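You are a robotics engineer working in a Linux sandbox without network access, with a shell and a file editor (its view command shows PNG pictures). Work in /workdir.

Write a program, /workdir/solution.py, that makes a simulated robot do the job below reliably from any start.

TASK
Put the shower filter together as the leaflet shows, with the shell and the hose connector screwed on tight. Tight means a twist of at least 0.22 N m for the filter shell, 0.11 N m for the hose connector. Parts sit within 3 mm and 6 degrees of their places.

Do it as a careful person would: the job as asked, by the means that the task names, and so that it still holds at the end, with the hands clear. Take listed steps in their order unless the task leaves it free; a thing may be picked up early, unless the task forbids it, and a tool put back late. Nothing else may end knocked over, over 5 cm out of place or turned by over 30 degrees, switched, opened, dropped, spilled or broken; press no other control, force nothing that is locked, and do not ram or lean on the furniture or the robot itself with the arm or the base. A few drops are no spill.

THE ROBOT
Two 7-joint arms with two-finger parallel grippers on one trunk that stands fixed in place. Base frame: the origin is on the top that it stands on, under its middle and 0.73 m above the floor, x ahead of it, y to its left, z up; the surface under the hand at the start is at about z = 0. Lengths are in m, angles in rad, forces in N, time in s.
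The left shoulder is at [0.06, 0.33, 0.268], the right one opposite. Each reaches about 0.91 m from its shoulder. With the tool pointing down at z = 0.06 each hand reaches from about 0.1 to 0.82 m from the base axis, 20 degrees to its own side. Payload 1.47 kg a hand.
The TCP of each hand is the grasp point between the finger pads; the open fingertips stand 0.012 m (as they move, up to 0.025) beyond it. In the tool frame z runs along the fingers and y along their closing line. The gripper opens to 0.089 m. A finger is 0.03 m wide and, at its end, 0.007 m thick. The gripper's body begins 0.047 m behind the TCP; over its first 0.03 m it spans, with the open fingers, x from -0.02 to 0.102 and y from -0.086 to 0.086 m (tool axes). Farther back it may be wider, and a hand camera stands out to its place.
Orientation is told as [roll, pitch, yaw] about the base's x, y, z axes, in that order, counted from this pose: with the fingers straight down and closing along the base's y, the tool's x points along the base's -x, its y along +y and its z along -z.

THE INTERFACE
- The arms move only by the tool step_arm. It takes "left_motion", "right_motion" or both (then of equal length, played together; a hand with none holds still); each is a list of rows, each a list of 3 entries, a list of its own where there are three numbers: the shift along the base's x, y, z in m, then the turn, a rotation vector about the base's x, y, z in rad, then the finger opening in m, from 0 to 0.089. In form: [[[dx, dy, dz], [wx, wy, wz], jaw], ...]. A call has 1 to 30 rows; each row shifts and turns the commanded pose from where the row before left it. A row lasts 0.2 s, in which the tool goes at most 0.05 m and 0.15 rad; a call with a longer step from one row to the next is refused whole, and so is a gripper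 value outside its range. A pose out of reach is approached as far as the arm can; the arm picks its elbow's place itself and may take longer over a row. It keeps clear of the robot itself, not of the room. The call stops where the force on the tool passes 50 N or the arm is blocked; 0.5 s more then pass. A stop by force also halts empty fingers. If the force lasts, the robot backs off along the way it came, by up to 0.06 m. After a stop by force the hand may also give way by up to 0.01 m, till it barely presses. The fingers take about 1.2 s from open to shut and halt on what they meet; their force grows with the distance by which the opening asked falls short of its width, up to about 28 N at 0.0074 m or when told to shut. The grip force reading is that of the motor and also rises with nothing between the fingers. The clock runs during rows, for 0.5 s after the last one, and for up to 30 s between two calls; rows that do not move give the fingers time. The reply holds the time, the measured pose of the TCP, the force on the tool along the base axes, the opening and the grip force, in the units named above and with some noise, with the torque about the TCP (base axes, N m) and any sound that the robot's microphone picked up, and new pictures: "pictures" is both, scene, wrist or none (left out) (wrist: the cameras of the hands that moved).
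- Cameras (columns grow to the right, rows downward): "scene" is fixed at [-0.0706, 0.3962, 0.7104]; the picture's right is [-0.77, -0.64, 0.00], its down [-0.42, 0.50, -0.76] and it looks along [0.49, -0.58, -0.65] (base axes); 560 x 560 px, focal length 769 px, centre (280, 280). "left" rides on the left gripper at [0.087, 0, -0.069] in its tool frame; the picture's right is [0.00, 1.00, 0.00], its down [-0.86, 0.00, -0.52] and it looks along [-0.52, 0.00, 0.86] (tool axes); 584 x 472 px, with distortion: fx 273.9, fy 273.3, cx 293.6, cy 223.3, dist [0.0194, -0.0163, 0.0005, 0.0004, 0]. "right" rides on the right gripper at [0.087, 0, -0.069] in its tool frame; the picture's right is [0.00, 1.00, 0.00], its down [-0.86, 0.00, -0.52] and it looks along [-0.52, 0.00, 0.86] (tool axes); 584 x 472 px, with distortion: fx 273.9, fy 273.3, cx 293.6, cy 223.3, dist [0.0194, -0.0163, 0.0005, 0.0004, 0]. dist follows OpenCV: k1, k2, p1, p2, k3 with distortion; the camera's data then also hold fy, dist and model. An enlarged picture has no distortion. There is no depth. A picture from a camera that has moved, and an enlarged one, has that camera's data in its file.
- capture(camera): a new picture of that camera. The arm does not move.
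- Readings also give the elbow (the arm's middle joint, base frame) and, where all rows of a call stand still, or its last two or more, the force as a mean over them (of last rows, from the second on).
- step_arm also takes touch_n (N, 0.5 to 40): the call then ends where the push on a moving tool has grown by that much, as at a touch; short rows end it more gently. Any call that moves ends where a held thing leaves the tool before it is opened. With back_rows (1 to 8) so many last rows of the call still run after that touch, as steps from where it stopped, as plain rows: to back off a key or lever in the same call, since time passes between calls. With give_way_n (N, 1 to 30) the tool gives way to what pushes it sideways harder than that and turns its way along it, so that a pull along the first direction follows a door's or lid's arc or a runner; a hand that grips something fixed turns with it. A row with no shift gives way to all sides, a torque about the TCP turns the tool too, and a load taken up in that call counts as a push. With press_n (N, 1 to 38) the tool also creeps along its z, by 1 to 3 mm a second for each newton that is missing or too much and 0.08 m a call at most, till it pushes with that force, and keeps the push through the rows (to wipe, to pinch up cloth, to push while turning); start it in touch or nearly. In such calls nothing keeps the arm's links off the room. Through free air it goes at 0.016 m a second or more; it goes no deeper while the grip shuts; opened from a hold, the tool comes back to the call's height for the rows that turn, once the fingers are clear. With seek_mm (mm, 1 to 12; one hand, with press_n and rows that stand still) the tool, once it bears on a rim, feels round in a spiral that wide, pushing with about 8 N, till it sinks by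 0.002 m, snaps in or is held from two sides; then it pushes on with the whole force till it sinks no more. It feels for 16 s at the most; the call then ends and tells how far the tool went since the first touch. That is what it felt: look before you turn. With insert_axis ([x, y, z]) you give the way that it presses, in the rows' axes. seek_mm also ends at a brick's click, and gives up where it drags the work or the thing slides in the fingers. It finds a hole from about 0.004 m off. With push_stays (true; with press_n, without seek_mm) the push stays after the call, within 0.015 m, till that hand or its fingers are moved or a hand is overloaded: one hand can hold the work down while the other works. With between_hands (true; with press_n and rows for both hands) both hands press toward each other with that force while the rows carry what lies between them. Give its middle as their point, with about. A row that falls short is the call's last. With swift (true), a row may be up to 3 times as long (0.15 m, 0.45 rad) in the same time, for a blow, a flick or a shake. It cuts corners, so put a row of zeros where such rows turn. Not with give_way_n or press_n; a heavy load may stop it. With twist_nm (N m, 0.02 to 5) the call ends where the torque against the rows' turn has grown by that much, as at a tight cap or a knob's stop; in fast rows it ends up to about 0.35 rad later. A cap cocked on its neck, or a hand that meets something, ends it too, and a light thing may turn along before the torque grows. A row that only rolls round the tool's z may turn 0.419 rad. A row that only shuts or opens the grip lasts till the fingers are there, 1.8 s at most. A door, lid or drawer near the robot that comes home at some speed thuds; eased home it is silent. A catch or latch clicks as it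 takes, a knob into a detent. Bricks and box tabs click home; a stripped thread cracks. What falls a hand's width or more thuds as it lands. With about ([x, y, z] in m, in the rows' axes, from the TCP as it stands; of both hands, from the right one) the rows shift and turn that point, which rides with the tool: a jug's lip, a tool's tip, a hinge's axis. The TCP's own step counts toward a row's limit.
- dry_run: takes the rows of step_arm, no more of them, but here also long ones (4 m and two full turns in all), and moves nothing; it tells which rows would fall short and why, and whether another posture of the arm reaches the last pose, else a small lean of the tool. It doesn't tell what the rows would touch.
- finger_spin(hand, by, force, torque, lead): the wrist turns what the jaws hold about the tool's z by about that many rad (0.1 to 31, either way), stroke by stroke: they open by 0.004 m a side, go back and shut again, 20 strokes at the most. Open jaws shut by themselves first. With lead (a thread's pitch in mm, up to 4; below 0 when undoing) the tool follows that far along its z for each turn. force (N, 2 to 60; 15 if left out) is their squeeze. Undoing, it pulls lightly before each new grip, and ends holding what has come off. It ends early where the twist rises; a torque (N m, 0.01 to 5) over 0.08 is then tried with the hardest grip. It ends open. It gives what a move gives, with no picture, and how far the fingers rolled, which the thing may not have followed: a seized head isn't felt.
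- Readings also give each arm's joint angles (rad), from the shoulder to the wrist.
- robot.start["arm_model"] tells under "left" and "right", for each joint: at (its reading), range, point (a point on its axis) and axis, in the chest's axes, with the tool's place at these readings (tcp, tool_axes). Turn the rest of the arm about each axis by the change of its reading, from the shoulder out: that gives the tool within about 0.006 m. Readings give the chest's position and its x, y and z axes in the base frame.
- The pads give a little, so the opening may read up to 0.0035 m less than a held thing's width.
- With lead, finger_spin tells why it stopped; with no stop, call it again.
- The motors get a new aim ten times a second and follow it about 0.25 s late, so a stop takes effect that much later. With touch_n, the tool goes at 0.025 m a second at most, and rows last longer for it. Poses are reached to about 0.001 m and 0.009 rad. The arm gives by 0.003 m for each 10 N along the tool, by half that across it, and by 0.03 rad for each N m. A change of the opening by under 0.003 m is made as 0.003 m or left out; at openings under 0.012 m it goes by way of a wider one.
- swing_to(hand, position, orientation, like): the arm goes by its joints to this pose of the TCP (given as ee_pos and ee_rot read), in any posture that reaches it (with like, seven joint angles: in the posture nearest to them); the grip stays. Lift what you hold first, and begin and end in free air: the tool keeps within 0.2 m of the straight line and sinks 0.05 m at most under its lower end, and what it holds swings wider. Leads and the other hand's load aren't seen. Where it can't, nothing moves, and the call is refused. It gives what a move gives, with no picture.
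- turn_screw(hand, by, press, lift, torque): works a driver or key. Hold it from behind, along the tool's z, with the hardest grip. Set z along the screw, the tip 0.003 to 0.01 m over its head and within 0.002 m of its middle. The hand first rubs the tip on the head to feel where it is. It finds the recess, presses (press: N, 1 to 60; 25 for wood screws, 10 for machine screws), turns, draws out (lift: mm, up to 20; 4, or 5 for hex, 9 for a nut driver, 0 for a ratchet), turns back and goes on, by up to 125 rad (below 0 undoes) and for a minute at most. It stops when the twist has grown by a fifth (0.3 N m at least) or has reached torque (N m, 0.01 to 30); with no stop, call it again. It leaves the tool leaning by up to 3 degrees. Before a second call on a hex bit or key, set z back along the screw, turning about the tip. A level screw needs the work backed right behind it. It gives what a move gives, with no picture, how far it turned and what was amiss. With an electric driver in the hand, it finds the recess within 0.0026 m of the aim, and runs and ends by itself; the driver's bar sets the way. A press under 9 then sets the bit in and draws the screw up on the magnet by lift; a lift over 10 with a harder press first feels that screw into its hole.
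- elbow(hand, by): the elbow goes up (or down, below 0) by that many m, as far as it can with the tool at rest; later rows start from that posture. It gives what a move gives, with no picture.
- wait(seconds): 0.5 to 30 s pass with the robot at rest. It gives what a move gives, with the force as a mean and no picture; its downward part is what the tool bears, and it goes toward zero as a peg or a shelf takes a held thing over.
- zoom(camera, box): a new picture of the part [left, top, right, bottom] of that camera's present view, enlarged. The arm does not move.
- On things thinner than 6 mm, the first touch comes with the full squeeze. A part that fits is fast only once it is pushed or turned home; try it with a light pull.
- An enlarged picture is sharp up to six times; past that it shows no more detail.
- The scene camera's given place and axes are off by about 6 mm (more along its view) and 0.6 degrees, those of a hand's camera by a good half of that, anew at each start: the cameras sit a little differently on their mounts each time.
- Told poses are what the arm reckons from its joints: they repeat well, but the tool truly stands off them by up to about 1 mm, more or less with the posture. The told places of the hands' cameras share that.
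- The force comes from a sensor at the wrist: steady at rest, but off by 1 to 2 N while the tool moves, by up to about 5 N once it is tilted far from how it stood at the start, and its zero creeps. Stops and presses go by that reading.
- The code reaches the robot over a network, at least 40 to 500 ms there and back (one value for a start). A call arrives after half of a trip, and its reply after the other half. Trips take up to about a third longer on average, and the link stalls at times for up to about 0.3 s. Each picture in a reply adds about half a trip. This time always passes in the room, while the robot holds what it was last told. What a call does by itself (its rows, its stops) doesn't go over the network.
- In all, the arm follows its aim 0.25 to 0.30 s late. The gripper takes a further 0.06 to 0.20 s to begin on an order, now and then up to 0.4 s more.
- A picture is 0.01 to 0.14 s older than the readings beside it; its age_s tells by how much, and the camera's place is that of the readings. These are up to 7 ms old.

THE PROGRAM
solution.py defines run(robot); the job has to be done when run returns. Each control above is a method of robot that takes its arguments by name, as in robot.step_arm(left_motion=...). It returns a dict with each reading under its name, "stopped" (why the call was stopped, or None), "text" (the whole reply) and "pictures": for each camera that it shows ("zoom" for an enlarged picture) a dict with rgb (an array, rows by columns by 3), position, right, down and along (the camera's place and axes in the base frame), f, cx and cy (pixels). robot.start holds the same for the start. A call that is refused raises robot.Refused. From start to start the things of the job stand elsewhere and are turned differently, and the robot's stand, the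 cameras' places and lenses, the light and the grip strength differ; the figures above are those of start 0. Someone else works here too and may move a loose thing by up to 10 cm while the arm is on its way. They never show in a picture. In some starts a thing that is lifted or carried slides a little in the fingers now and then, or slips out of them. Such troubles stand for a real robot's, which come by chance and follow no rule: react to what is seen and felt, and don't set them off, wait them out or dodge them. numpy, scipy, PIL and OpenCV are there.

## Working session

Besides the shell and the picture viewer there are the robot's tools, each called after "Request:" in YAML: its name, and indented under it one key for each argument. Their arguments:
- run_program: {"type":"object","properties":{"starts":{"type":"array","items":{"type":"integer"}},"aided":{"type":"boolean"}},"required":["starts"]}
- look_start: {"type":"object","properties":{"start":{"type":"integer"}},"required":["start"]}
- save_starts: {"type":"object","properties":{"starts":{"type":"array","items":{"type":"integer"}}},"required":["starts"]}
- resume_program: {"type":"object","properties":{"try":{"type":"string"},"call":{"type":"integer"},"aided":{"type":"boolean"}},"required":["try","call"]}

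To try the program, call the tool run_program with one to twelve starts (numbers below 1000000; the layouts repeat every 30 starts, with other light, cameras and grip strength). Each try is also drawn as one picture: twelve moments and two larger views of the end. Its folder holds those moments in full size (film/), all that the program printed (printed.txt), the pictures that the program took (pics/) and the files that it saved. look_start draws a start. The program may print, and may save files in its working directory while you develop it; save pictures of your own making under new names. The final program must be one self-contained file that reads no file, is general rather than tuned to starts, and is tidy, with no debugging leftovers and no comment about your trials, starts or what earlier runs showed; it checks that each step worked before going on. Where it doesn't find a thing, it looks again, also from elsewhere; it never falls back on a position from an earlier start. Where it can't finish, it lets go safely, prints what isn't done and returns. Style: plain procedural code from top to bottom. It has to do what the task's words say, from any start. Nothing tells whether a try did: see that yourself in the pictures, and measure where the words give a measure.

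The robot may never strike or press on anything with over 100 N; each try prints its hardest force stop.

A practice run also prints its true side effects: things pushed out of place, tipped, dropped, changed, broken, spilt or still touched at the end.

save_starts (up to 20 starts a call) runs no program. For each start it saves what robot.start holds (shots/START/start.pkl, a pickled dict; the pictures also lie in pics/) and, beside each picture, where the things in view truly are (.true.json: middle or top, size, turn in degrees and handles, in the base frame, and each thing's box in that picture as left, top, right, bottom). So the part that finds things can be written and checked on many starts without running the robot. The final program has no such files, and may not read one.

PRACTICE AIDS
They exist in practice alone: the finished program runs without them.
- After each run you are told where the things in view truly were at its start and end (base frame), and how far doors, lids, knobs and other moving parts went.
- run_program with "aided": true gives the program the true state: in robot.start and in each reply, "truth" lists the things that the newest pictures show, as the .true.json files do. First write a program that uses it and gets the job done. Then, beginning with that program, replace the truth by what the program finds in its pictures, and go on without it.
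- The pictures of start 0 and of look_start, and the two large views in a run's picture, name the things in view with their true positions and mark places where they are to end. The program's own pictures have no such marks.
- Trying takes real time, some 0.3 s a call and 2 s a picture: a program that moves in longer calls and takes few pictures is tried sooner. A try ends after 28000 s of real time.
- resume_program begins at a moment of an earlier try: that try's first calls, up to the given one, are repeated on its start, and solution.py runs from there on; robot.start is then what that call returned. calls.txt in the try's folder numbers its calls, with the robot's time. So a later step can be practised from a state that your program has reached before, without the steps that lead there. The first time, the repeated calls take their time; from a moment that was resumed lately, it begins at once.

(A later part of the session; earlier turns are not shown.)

View /tmp/m0.png

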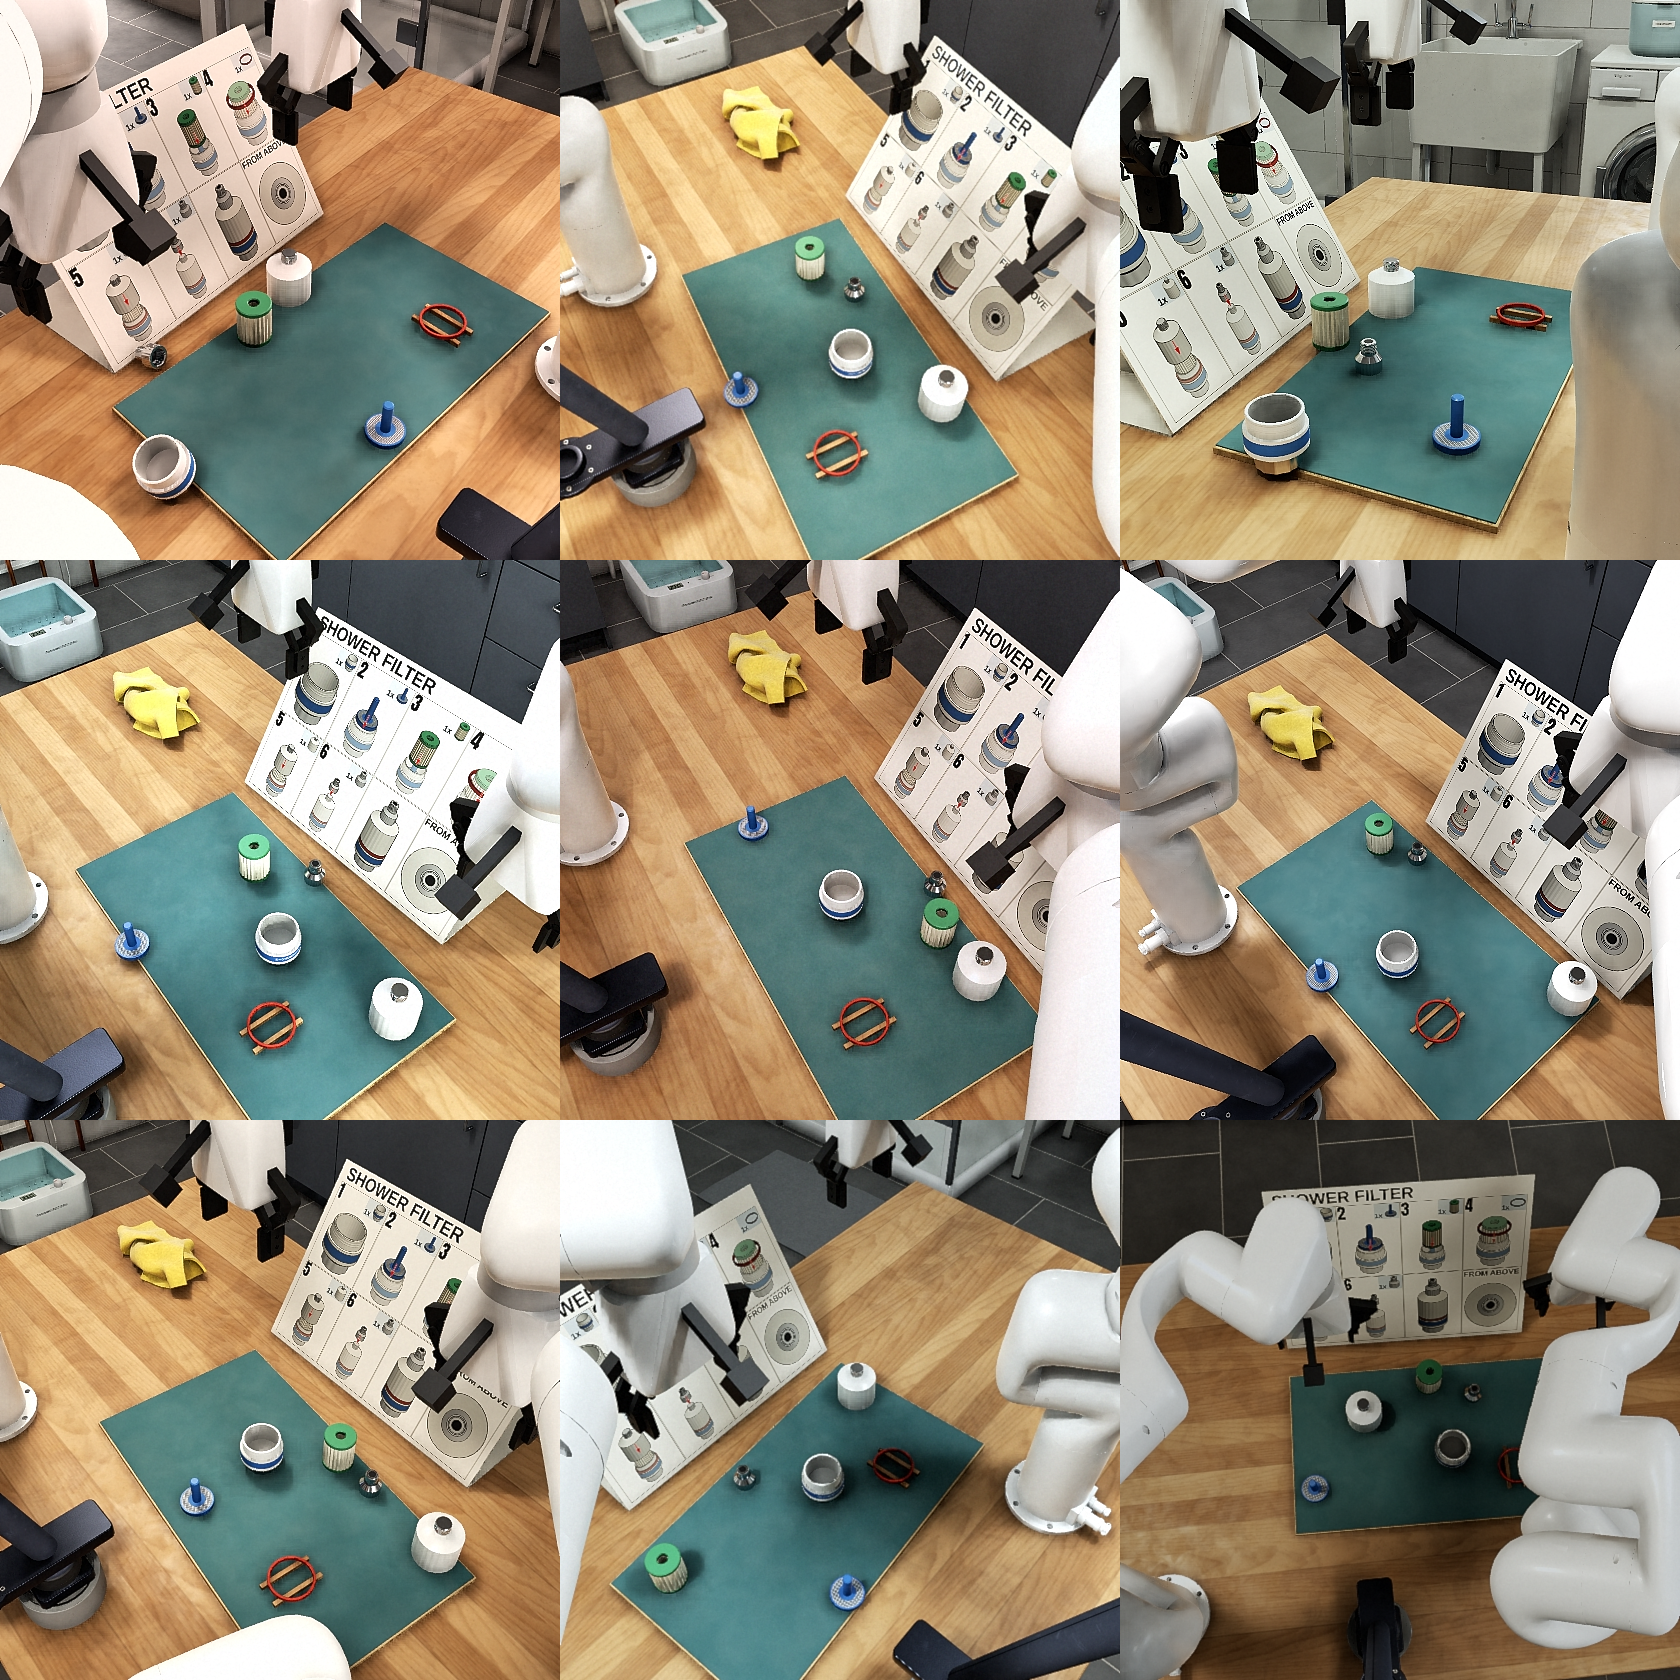

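View /tmp/m1.png

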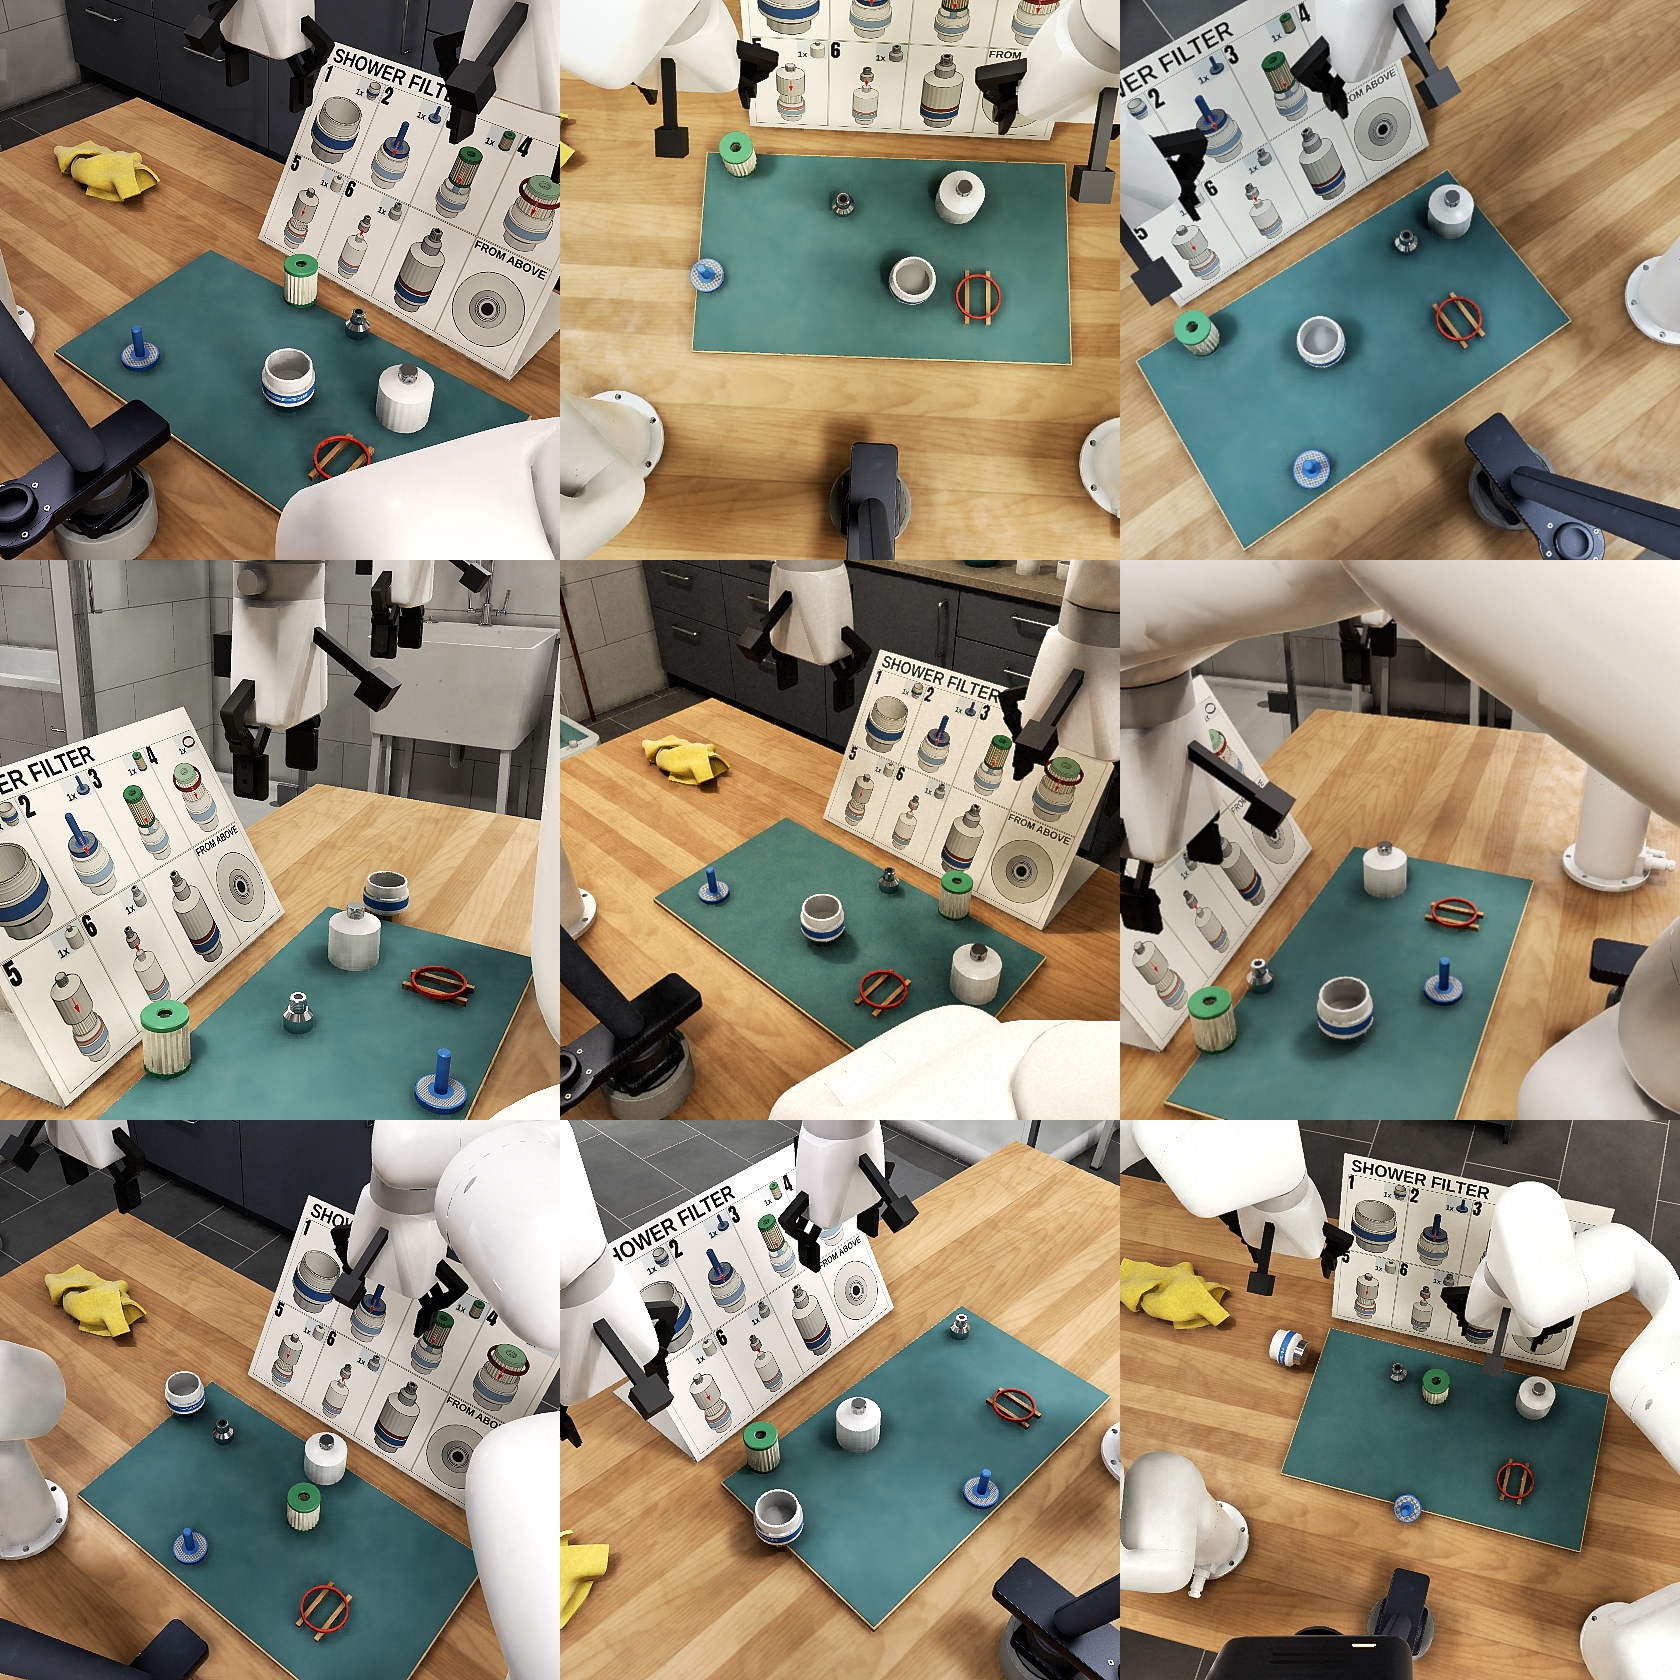

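View /tmp/m2.png

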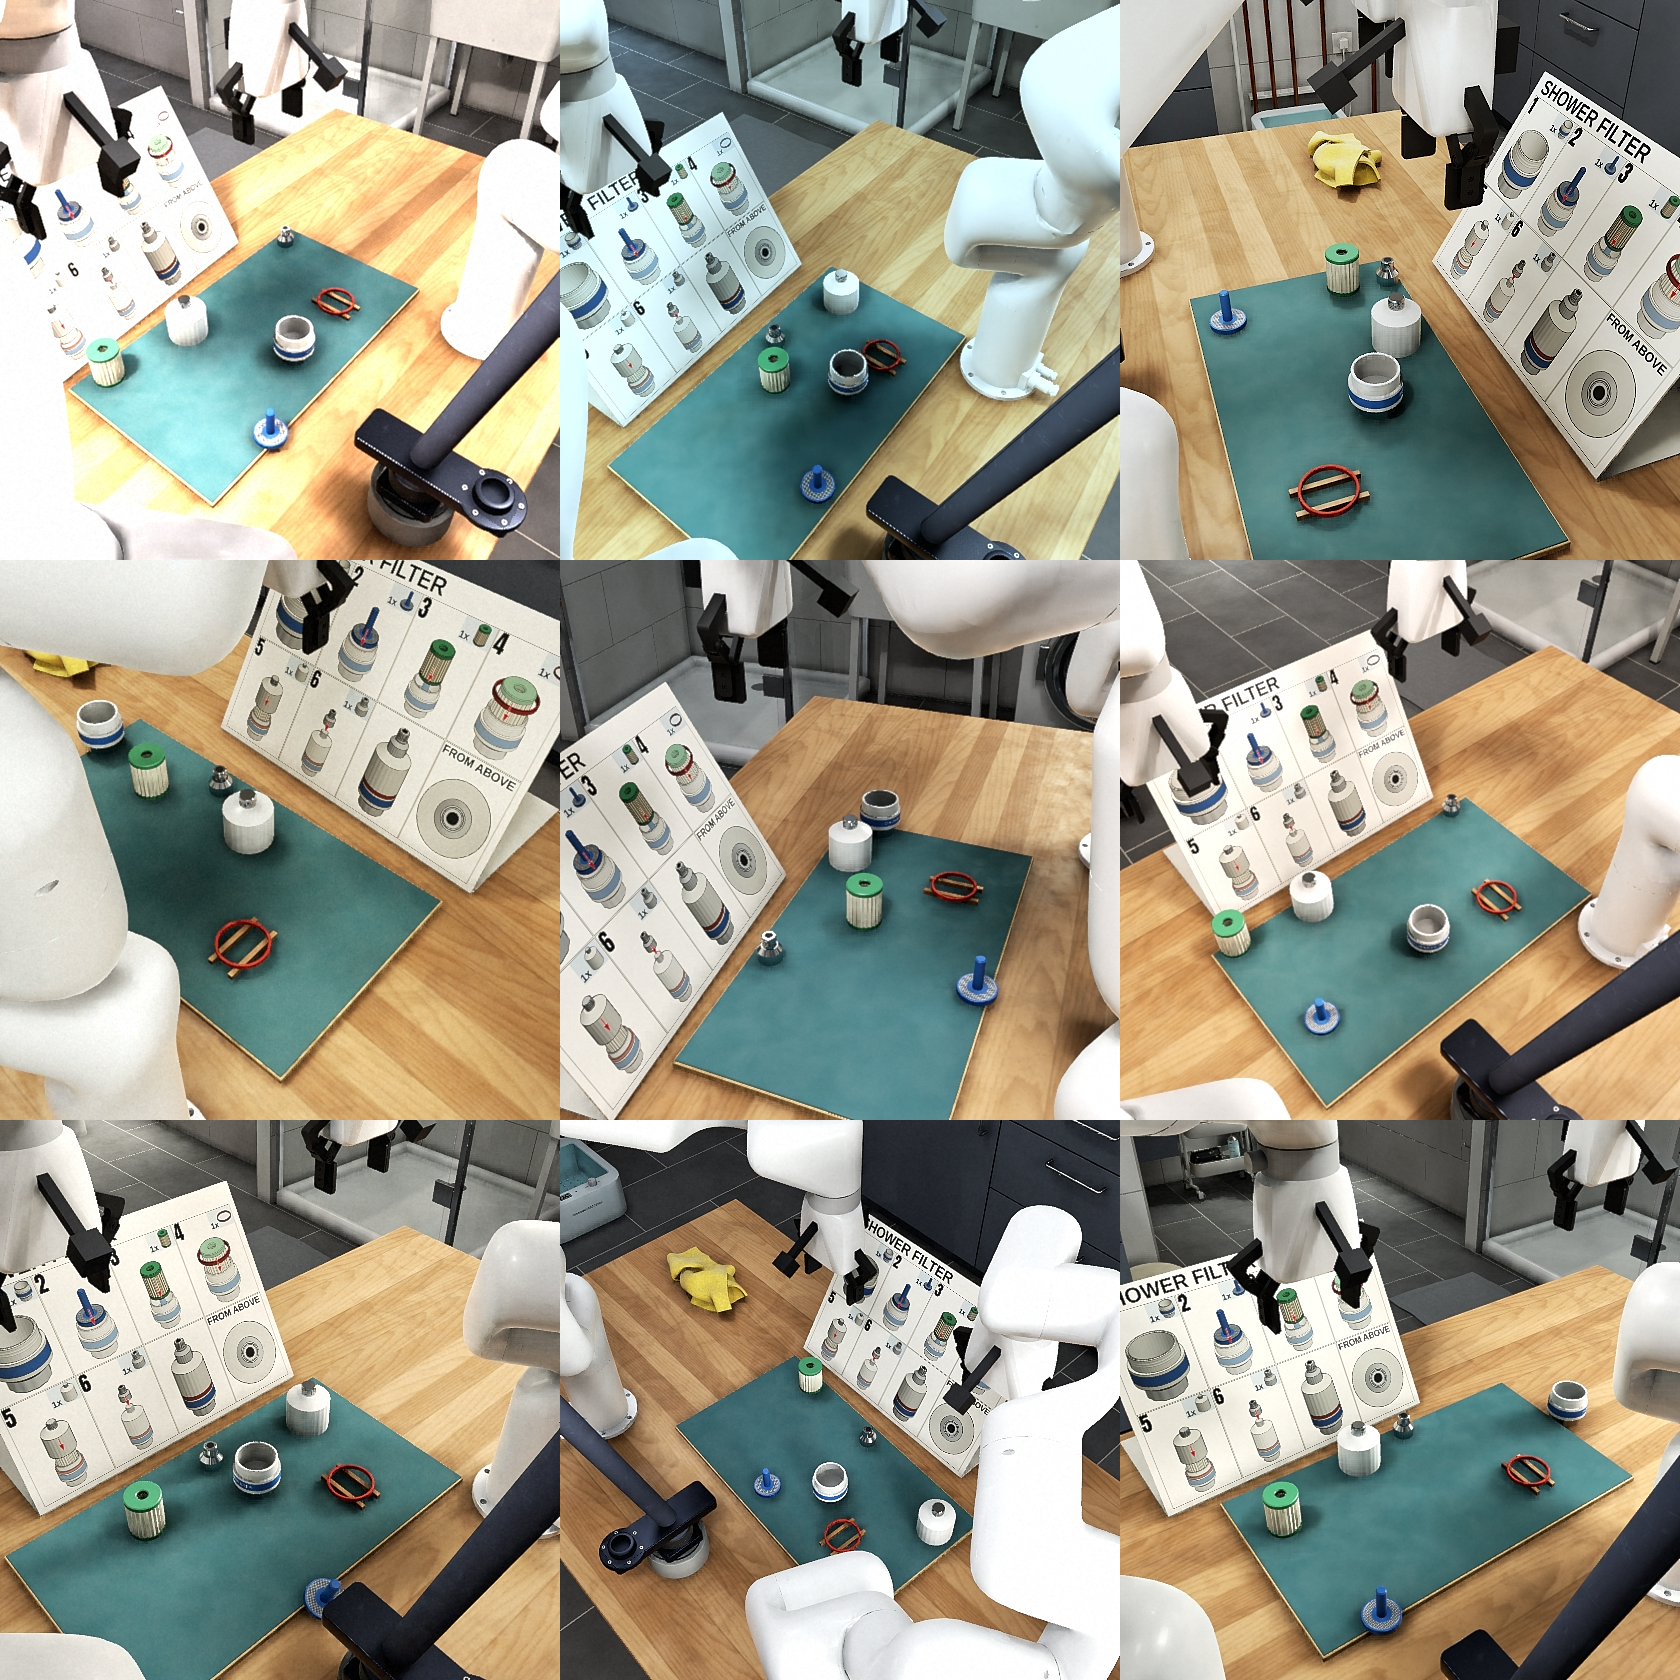

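```bash
mkdir -p /workdir/dev; cd /workdir; cat > dev/lib0.py <<'E'
import numpy as np, cv2, pickle
from scipy.spatial.transform import Rotation as Rot
from PIL import Image
R0=np.diag([-1.,1.,-1.])
S={}
def upd(r):
    S['r']=r
    if r.get('truth'):
        t=r['truth']
        if isinstance(t,dict): t=t.get('things',[])
        for x in t: S.setdefault('T',{})[x['name']]=x
    return r
def pose(h):
    r=S['r']; return np.array(r[h+'_ee_pos']), Rot.from_euler('xyz',r[h+'_ee_rot']).as_matrix()@R0
def rpy(r,p,y): return Rot.from_euler('xyz',[r,p,y]).as_matrix()@R0
def rows(h,p,R,jaw,v=0.045,w=0.14,n=None):
    p0,Rc=pose(h)
    if p is None: p=p0
    if R is None: R=Rc
    d=np.array(p)-p0; rv=Rot.from_matrix(R@Rc.T).as_rotvec()
    n=n or max(1,int(np.ceil(max(np.linalg.norm(d)/v,np.linalg.norm(rv)/w))))
    return [[(d/n).tolist(),(rv/n).tolist(),jaw]]*n
def show(tag,h):
    r=S['r']; print(tag,h,'t',r['t'],r[h+'_ee_pos'],r[h+'_ee_rot'],'F',r[h+'_wrist_force'],'M',r[h+'_moment'],'w',r[h+'_gripper_width'],'g',r[h+'_grasp_force'],'q',r[h+'_joint angles'],'STOP' if r['stopped'] else '',r['stopped'] or '')
    ex=[l for l in r['text'].split('\n') if not l.startswith(('t:','left_','right_','chest'))]
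    if ex: print('    ',ex)
def go(h,p=None,R=None,jaw=None,v=0.045,w=0.14,**k):
    if jaw is None: jaw=S.get(h+'jaw',0.089)
    S[h+'jaw']=jaw
    rr=rows(h,p,R,jaw,v,w)
    for i in range(0,len(rr),30):
        r=upd(S['robot'].step_arm(**{h+'_motion':rr[i:i+30]},**k))
        if r['stopped']: break
    show('go',h)
    return r
def cam(h):
    p,R=pose(h)
    return dict(position=p+R@np.array([0.087,0,-0.069]),right=R@np.array([0,1.,0]),down=R@np.array([-0.8557,0,-0.5175]),along=R@np.array([-0.5175,0,0.8557]),f=273.9,cx=293.6,cy=223.3)
def proj(c,P):
    d=np.asarray(P)-c['position']; z=d@c['along']
    return np.stack([c['cx']+c['f']*(d@c['right'])/z,c['cy']+c.get('fy',c['f'])*(d@c['down'])/z],-1)
def zoom(h,P,rad,name):
    c=cam(h) if h!='scene' else S['robot'].start['pictures']['scene']
    u=proj(c,P); s=rad*c['f']/((np.asarray(P)-c['position'])@c['along'])
    box=[int(u[0]-s),int(u[1]-s),int(u[0]+s),int(u[1]+s)]
    try: r=S['robot'].zoom(camera=h,box=box)
    except S['robot'].Refused as e: print('refused',e); return
    z=r['pictures']['zoom']; print(name,box,{k:(v if k!='rgb' else v.shape) for k,v in z.items()})
    z=dict(z); z['truth']=r.get('truth'); z['tcp']=pose(h) if h!='scene' else None
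    Image.fromarray(z['rgb']).save(name+'.png'); pickle.dump(z,open(name+'.pkl','wb'))
    return z
def init(robot):
    S['robot']=robot; upd(robot.start)
E
cat dev/lib0.py - > solution.py <<'E'
def run(robot):
    init(robot)
    print(robot.start['truth'])
    T=S['T']
    go('left',[0.35,0.4,0.3],rpy(0,0,0))
    go('right',[0.35,0.08,0.28],rpy(0,-0.3,0))
    r=robot.capture(camera='right'); print(r['text'],r.keys())
    r=robot.zoom(camera='right',box=[100,0,500,400]); print(r['text'])
    go('right',[0.3,-0.15,0.28],rpy(0,0,0))
    L=np.array(T['shower filter leaflet']['centre'])
    zoom('scene',L+[0,0.1,0.05],0.12,'leaf1')
    zoom('scene',L+[0,-0.1,0.05],0.12,'leaf2')
    zoom('scene',L+[-0.06,0.1,-0.06],0.12,'leaf3')
    zoom('scene',L+[-0.06,-0.1,-0.06],0.12,'leaf4')
    for n in ['filter cup','sealing ring','filter shell','hose connector','pleated cartridge']:
        c=np.array(T[n]['centre'])
        go('right',[c[0],c[1],0.14],rpy(0,0,0))
        zoom('right',c,0.05,n.split()[-1]+'_a')
        go('right',[c[0]+0.06,c[1],0.14],rpy(0,0,0))
        zoom('right',c,0.05,n.split()[-1]+'_b')
        go('right',[c[0]+0.06,c[1],0.2],rpy(0,0,0))
E
```

```text
(no output)
```

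Request:
run_program:
  starts: [1]
  aided: true

```text
start 1: the program ran to its end; ended at 40 s after 34 calls; force stops 0; side effects: none; picture: runs/003_start1/film.png
truly, at the start (base frame, m): filter cup middle [0.286, -0.003, 0.038], turned 12.0 degrees; strainer middle [0.137, 0.036, 0.035], turned -12.0 degrees; pleated cartridge middle [0.322, 0.176, 0.039], turned -94.0 degrees; sealing ring middle [0.203, -0.106, 0.02], turned -94.0 degrees; filter shell middle [0.362, -0.111, 0.045], turned 50.0 degrees; hose connector middle [0.357, 0.102, 0.028], turned 127.0 degrees; shower filter leaflet middle [0.551, 0.086, 0.133], turned -91.0 degrees; teal work board middle [0.267, 0.015, 0.009], turned -94.0 degrees; face cloth middle [0.412, 0.543, 0.018], its own corners [[0.47, 0.545, 0.003], [0.446, 0.441, 0.018], [0.392, 0.421, 0.029], [0.469, 0.659, 0.003]], 29% lying open
truly, at the end (base frame, m): filter cup middle [0.286, -0.003, 0.038], turned 12.0 degrees; pleated cartridge middle [0.322, 0.176, 0.039], turned -94.0 degrees; sealing ring middle [0.203, -0.106, 0.02], turned -94.0 degrees; filter shell middle [0.362, -0.111, 0.045], turned 50.0 degrees; hose connector middle [0.357, 0.102, 0.028], turned 127.0 degrees; shower filter leaflet middle [0.551, 0.086, 0.133], turned -91.0 degrees; teal work board middle [0.267, 0.015, 0.009], turned -94.0 degrees; face cloth middle [0.412, 0.543, 0.018], its own corners [[0.47, 0.545, 0.003], [0.446, 0.441, 0.018], [0.392, 0.421, 0.029], [0.469, 0.659, 0.003]], 29% lying open
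1.934, 0.384, 0.972, -2.442]  
     ["right joints allow a turn about the tool's z of: [4.712, -0.698]"]
connector_a [225, 127, 361, 264] {'position': array([0.2712, 0.1029, 0.2102]), 'right': array([-0.0021,  1.    , -0.0032]), 'down': array([0.8573, 0.0034, 0.5148]), 'along': array([ 0.5148, -0.0017, -0.8573]), 'f': 948.4, 'cx': 294.1, 'cy': 333.6, 'age_s': 0.043, 'rgb': (475, 584, 3)}
go right t 32.7 [0.4165, 0.1015, 0.1394] [0.0, 0.0, 0.0] F [-0.1, -0.3, 0.1] M [0.04, -0.03, 0.0] w 0.0888 g 0.1 q [1.59, 0.538, -0.84, 1.778, 0.459, 1.033, -2.564]  
     ["right joints allow a turn about the tool's z of: [5.934, -0.524]"]
connector_b [213, 28, 375, 191] {'position': array([0.3299, 0.1019, 0.2091]), 'right': array([-1.4e-03,  1.0e+00,  4.0e-04]), 'down': array([0.8559, 0.0011, 0.5171]), 'along': array([ 0.5171,  0.001 , -0.8559]), 'f': 800.2, 'cx': 290.9, 'cy': 569.3, 'age_s': 0.026, 'rgb': (475, 584, 3)}
go right t 34.3 [0.4166, 0.1021, 0.2005] [0.002, -0.002, 0.002] F [-0.6, -0.2, -0.1] M [0.04, -0.08, 0.0] w 0.0888 g 0.1 q [1.595, 0.454, -0.859, 1.696, 0.37, 1.162, -2.506]  
     ["right joints allow a turn about the tool's z of: [5.934, -0.524]"]
go right t 35.7 [0.3223, 0.1757, 0.1401] [-0.002, -0.002, 0.0] F [0.0, -0.3, 0.1] M [0.05, -0.01, 0.01] w 0.0888 g 0.0 q [1.758, 0.557, -0.799, 1.731, 0.449, 1.047, -2.339]  
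     ["right joints allow a turn about the tool's z of: [4.363, -0.873]"]
cartridge_a [222, 131, 366, 275] {'position': array([0.2354, 0.1759, 0.209 ]), 'right': array([-2.e-03,  1.e+00, -9.e-04]), 'down': array([0.8557, 0.0022, 0.5175]), 'along': array([ 5.175e-01,  3.000e-04, -8.557e-01]), 'f': 902.6, 'cx': 290.6, 'cy': 304.3, 'age_s': 0.034, 'rgb': (475, 584, 3)}
go right t 38.1 [0.3817, 0.1763, 0.1405] [0.003, 0.003, -0.002] F [-0.1, -0.1, 0.0] M [0.02, -0.02, 0.01] w 0.0888 g 0.1 q [1.595, 0.656, -0.773, 1.574, 0.499, 1.115, -2.436]  
     ["right joints allow a turn about the tool's z of: [5.76, -0.698]"]
cartridge_b [206, 27, 377, 198] {'position': array([0.2953, 0.1766, 0.21  ]), 'right': array([9.0e-04, 1.0e+00, 2.6e-03]), 'down': array([ 0.8581, -0.0021,  0.5135]), 'along': array([ 0.5135,  0.0018, -0.8581]), 'f': 762.6, 'cx': 297.8, 'cy': 545.2, 'age_s': 0.044, 'rgb': (475, 584, 3)}
go right t 39.7 [0.383, 0.1759, 0.1992] [0.003, 0.003, -0.002] F [-0.2, -0.1, -0.4] M [0.01, -0.04, 0.0] w 0.0888 g 0.1 q [1.581, 0.59, -0.782, 1.487, 0.431, 1.241, -2.395]  
     ["right joints allow a turn about the tool's z of: [5.76, -0.698]"]
```

```bash
cd /workdir/runs/003_start1; ls . pics; head -c 5000 printed.txt | tail -c 3300; cat > /workdir/dev/mont.py <<'E'
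import sys
from PIL import Image, ImageDraw
# mont.py out cols scale files...
out,cols,sc=sys.argv[1],int(sys.argv[2]),float(sys.argv[3]); fs=sys.argv[4:]
ims=[Image.open(f).convert('RGB') for f in fs]
ims=[i.resize((int(i.width*sc),int(i.height*sc)),Image.LANCZOS) for i in ims]
w=max(i.width for i in ims);h=max(i.height for i in ims)
M=Image.new('RGB',(w*cols,h*((len(ims)+cols-1)//cols)))
for k,i in enumerate(ims):
    ImageDraw.Draw(i).text((2,2),'/'.join(fs[k].split('/')[-2:]),fill=(255,0,255))
    M.paste(i,(w*(k%cols),h*(k//cols)))
M.save(out)
E
python3 ../../dev/mont.py /tmp/a.png 2 1 leaf?.png;  python3 ../../dev/mont.py /tmp/b.png 3 0.9 cup_?.png ring_b.png shell_a.png connector_a.png cartridge_b.png
```

```text
.:
calls.txt
cartridge_a.pkl
cartridge_a.png
cartridge_b.pkl
cartridge_b.png
connector_a.pkl
connector_a.png
connector_b.pkl
connector_b.png
cup_a.pkl
cup_a.png
cup_b.pkl
cup_b.png
film
film.png
leaf1.pkl
leaf1.png
leaf2.pkl
leaf2.png
leaf3.pkl
leaf3.png
leaf4.pkl
leaf4.png
pics
printed.txt
ring_a.pkl
ring_a.png
ring_b.pkl
ring_b.png
shell_a.pkl
shell_a.png
shell_b.pkl
shell_b.png
solution.py

pics:
000_left.json
000_left.png
000_right.json
000_right.png
000_scene.json
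000_scene.png
003_right.json
003_right.png
004_zoom.json
004_zoom.png
007_zoom.json
007_zoom.png
008_zoom.json
008_zoom.png
009_zoom.json
009_zoom.png
010_zoom.json
010_zoom.png
013_zoom.json
013_zoom.png
015_zoom.json
015_zoom.png
019_zoom.json
019_zoom.png
021_zoom.json
021_zoom.png
025_zoom.json
025_zoom.png
027_zoom.json
027_zoom.png
031_zoom.json
031_zoom.png
033_zoom.json
033_zoom.png
036_zoom.json
036_zoom.png
039_zoom.json
039_zoom.png
3]"]
go right t 4.6 [0.3504, 0.0792, 0.2806] [0.002, -0.3, 0.002] F [0.2, -0.3, 0.0] M [0.03, 0.04, 0.02] w 0.0888 g 0.1 q [1.571, -0.045, -0.504, 1.99, -0.325, 1.063, -1.939]  
     ["right joints allow a turn about the tool's z of: [4.887, -1.047]"]
taken dict_keys(['stopped', 'text', 'taken', 'truth', 'pictures'])
1.19 times; it has an f, cx and cy of its own
go right t 8.0 [0.2992, -0.1488, 0.2797] [-0.002, 0.0, -0.003] F [-0.1, 0.2, 0.0] M [-0.02, -0.01, 0.0] w 0.0888 g 0.1 q [1.435, -0.77, -0.579, 2.419, -0.398, 1.417, -2.077]  
     ["right joints allow a turn about the tool's z of: [6.283, -2.094]"]
leaf1 [297, 58, 457, 217] {'position': array([ 0.0264, -0.4026,  0.8101]), 'right': array([ 0.8574, -0.5146,  0.    ]), 'down': array([-0.4019, -0.6696, -0.6246]), 'along': array([ 0.3214,  0.5355, -0.781 ]), 'f': 2269.5, 'cx': -59.5, 'cy': 778.8, 'age_s': 0.046, 'rgb': (560, 560, 3)}
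leaf2 [377, 130, 556, 310] {'position': array([ 0.0264, -0.4026,  0.8101]), 'right': array([ 0.8574, -0.5146,  0.    ]), 'down': array([-0.4019, -0.6696, -0.6246]), 'along': array([ 0.3214,  0.5355, -0.781 ]), 'f': 2017.4, 'cx': -300.2, 'cy': 466.7, 'age_s': 0.051, 'rgb': (560, 560, 3)}
leaf3 [264, 130, 414, 279] {'position': array([ 0.0264, -0.4026,  0.8101]), 'right': array([ 0.8574, -0.5146,  0.    ]), 'down': array([-0.4019, -0.6696, -0.6246]), 'along': array([ 0.3214,  0.5355, -0.781 ]), 'f': 2420.8, 'cx': 59.7, 'cy': 561.9, 'age_s': 0.055, 'rgb': (560, 560, 3)}
leaf4 [334, 205, 501, 372] {'position': array([ 0.0264, -0.4026,  0.8101]), 'right': array([ 0.8574, -0.5146,  0.    ]), 'down': array([-0.4019, -0.6696, -0.6246]), 'along': array([ 0.3214,  0.5355, -0.781 ]), 'f': 2174.4, 'cx': -181.1, 'cy': 251.5, 'age_s': 0.06, 'rgb': (560, 560, 3)}
go right t 11.9 [0.2868, -0.0038, 0.1402] [-0.007, 0.0, -0.005] F [-0.1, -0.1, 0.2] M [0.03, -0.02, 0.0] w 0.0888 g 0.0 q [1.688, -0.147, -0.716, 2.433, -0.134, 0.831, -2.068]  
     ["right joints allow a turn about the tool's z of: [5.236, -1.571]"]
cup_a [224, 130, 367, 273] {'position': array([ 0.2   , -0.0028,  0.2091]), 'right': array([ 0.0033,  1.    , -0.0047]), 'down': array([ 8.561e-01, -4.000e-04,  5.168e-01]), 'along': array([ 0.5169, -0.0058, -0.8561]), 'f': 909.3, 'cx': 285.6, 'cy': 309.7, 'age_s': 0.042, 'rgb': (475, 584, 3)}
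go right t 14.3 [0.3447, -0.0031, 0.1396] [0.009, 0.0, 0.007] F [-0.1, 0.0, 0.1] M [0.01, -0.02, 0.0] w 0.0888 g 0.1 q [1.639, -0.003, -0.787, 2.318, 0.005, 0.819, -2.299]  
     ["right joints allow a turn about the tool's z of: [5.236, -0.698]"]
cup_b [207, 28, 378, 199] {'position': array([ 0.2587, -0.0037,  0.2085]), 'right': array([-0.0078,  0.9999,  0.0081]), 'down': array([0.8569, 0.0026, 0.5157]), 'along': array([ 0.5155,  0.0109, -0.8568]), 'f': 762.6, 'cx': 295.1, 'cy': 542.6, 'age_s': 0.046, 'rgb': (475, 584, 3)}
go right t 16.7 [0.3466, -0.0029, 0.2002] [-0.003, -0.002, -0.002] F [0.1, -0.2, -0.1] M [0.03, 0.01, 0.0] w 0.0888 g 0.1 q [1.705, -0.122, -0.827, 2.215, -0.11, 1.014, -2.201]  
     ["right joints allow a turn about the tool's z of: [5.236, -0.873]"]
go right t 18.5 [0.2036, -0.1062, 0.1398] [-0.002, -0.005, -0.002] F [-0.5, -0.1, -0.1] M [0.0, -0.06, 0.01] w 0.0888 g 0.1 q [1.52, -0.705, -0.539, 2.84, -0.421, 0.974, -1.801]  
     ["right joints allow a 
```

View /tmp/a.png

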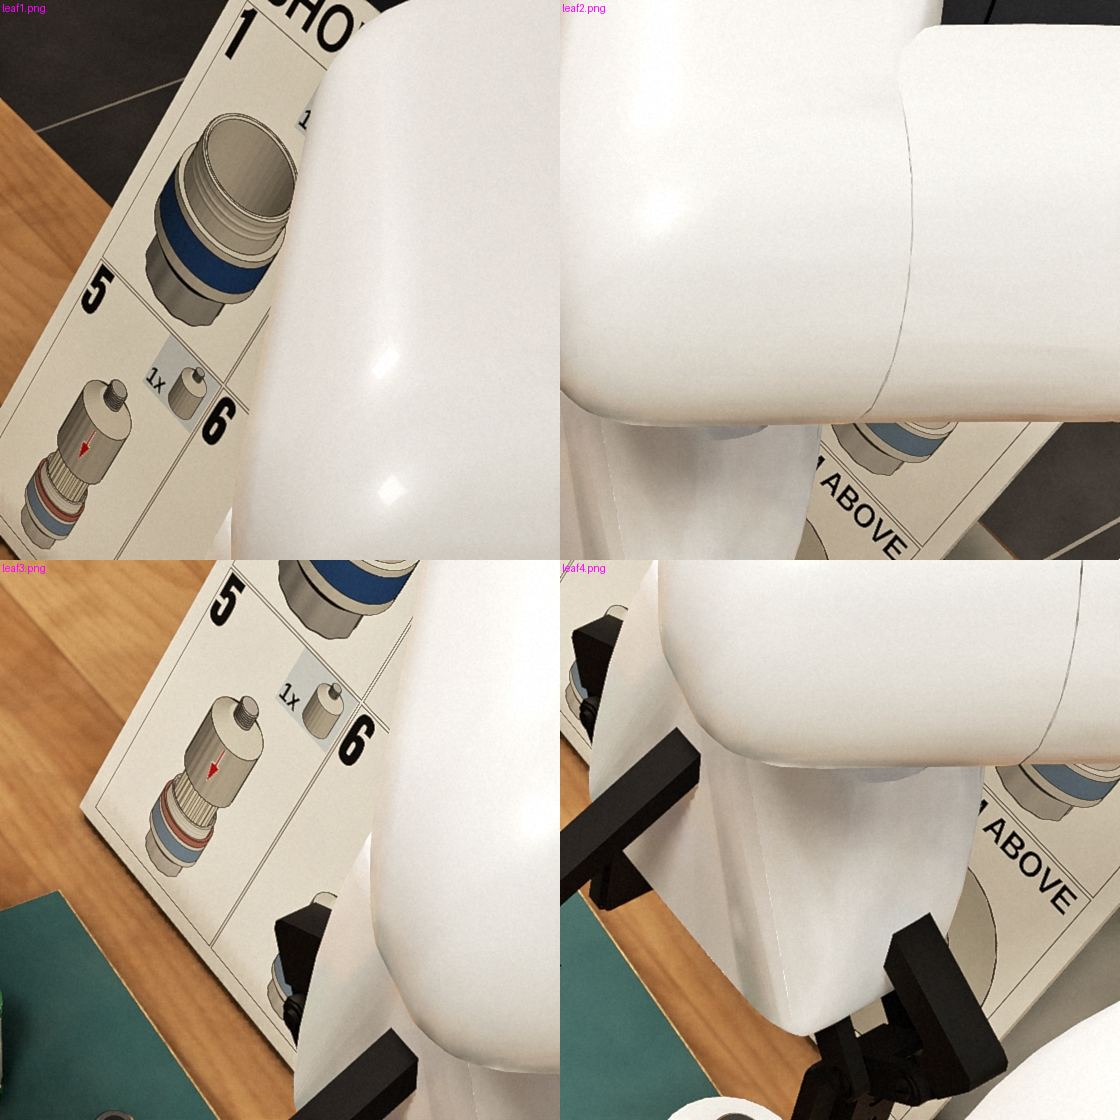

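View /tmp/b.png

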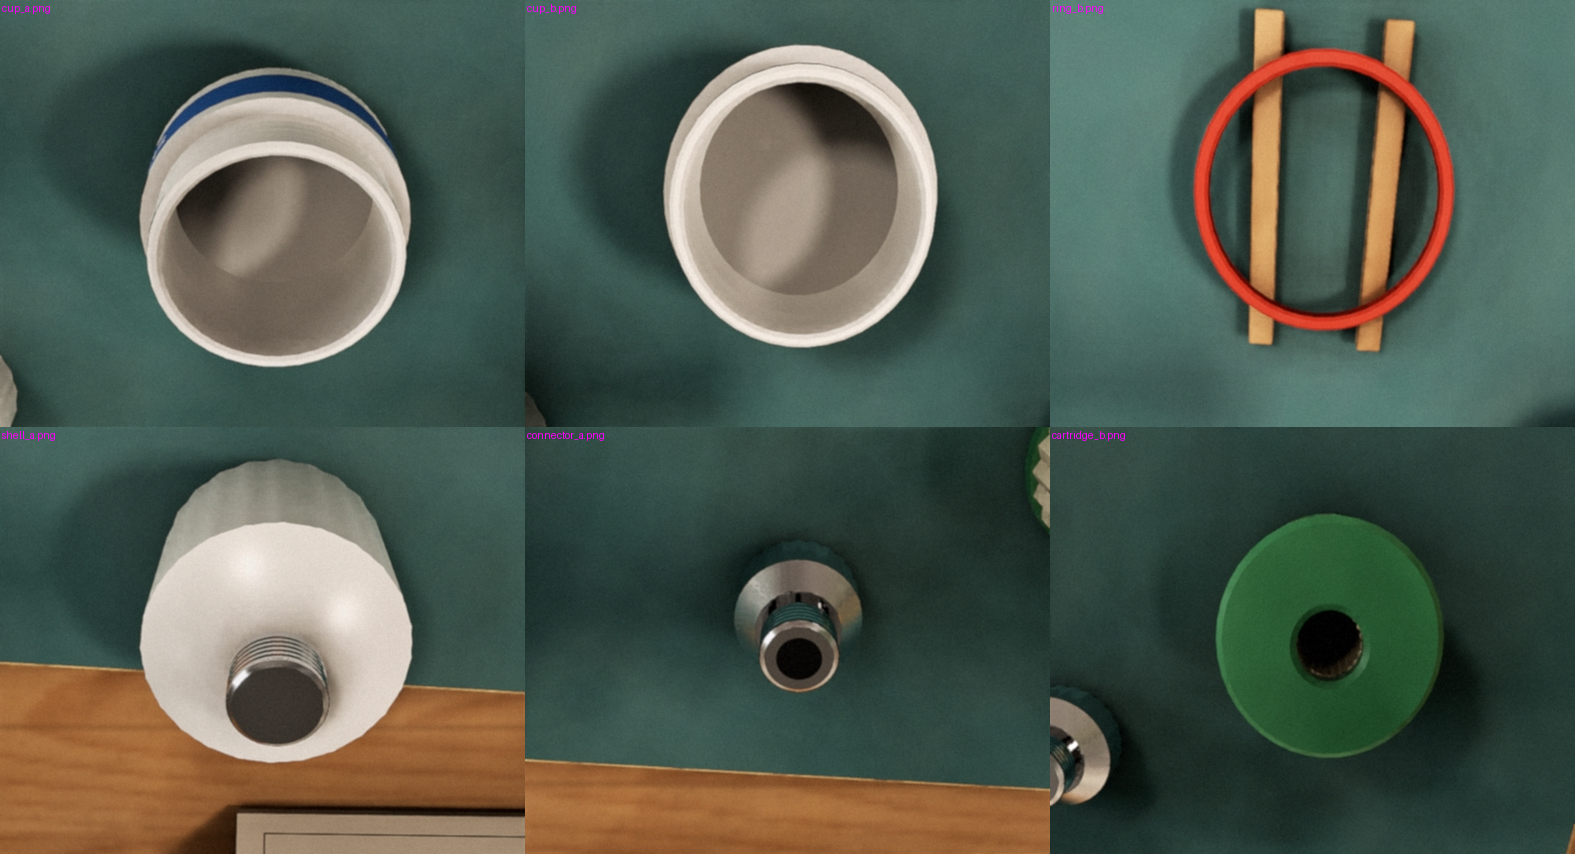

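```bash
cd /workdir; sed -i "s/if not l.startswith(('t:','left_','right_','chest'))/if not l.startswith(('t:','left_','right_','chest','left joints','right joints'))/; s/; print(name,box,.*$//" dev/lib0.py
cat dev/lib0.py - > solution.py <<'E'
def axes(z,x):
    z=np.array(z,float);z/=np.linalg.norm(z);x=np.array(x,float);x-=z*(x@z);x/=np.linalg.norm(x)
    return np.stack([x,np.cross(z,x),z],1)
def grip(h,j):
    S[h+'jaw']=j
    upd(S['robot'].step_arm(**{h+'_motion':[[[0,0,0],[0,0,0],j]]*2})); show('grip',h)
def run(robot):
    init(robot)
    T=S['T']
    go('right',[0.3,-0.4,0.28],rpy(0,0,0))
    L=np.array(T['shower filter leaflet']['centre'])
    go('left',[0.36,0.086,0.33],rpy(0,-0.6,0))
    zoom('left',L+[0.02,-0.1,0.05],0.085,'leaf2')
    zoom('left',L+[0.02,0.1,0.05],0.085,'leaf1')
    zoom('left',L+[-0.06,0.1,-0.07],0.085,'leaf3')
    zoom('left',L+[-0.06,-0.1,-0.07],0.085,'leaf4')
    # left camera level at z=0.22
    go('left',[0.28,0.2,0.3],rpy(0,0,-np.pi/2))
    RL=axes([0,-np.cos(0.544),-np.sin(0.544)],[0,0,-1])
    go('left',np.array([0.28,0.22,0.2])-RL@[0.087,0,-0.069],RL)
    P=np.array([0.28,-0.1,0.2])
    for j in (0.089,0.06,0.03,0.0):
        go('right',P-[0,0,0.05],rpy(0,0,np.pi/2)); grip('right',j)
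        zoom('left',P,0.09,'g%d'%(j*1000))
    go('right',P-[0,0,0.08],rpy(0,0,0),jaw=0.06)
    zoom('left',P+[0,0,0.03],0.15,'gside')
    for n,dz,j in [('filter cup',0.03,0),('filter shell',0.03,0),('pleated cartridge',0.03,0),('strainer',0.03,0),('hose connector',0.025,0),('sealing ring',0.014,0.057)]:
        c=np.array(T[n]['centre']); k=n.split()[-1]
        if c[1]>0: go('left',np.array([0.28,0.45,0.25])-RL@[0.087,0,-0.069],RL)
        R=rpy(0,0,0 if k!='strainer' else 1.57)
        go('right',[c[0],c[1],0.16],R,jaw=0.08)
        go('right',c+[0,0,dz],R,v=0.02)
        grip('right',j)
        go('right',[c[0],c[1],0.18],R)
        go('right',P+[0,0,dz],rpy(0,0,np.pi/2))
        go('left',np.array([0.28,0.15,0.2])-RL@[0.087,0,-0.069],RL)
        zoom('left',P,0.042,k+'_side'); print(T[n])
        go('right',P+[0,-dz,0],axes([0,1,-0.35],[0,0,-1]))
        zoom('left',P,0.042,k+'_under'); print(T[n])
        go('right',P+[0,0,dz],rpy(0,0,np.pi/2))
        go('left',np.array([0.28,0.45,0.25])-RL@[0.087,0,-0.069],RL)
        go('right',[c[0],c[1],0.18],R)
        go('right',c+[0,0,dz+0.001],R,v=0.02)
        grip('right',0.08)
        go('right',[c[0],c[1],0.18],R)
E
```

```text
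(no output)
```

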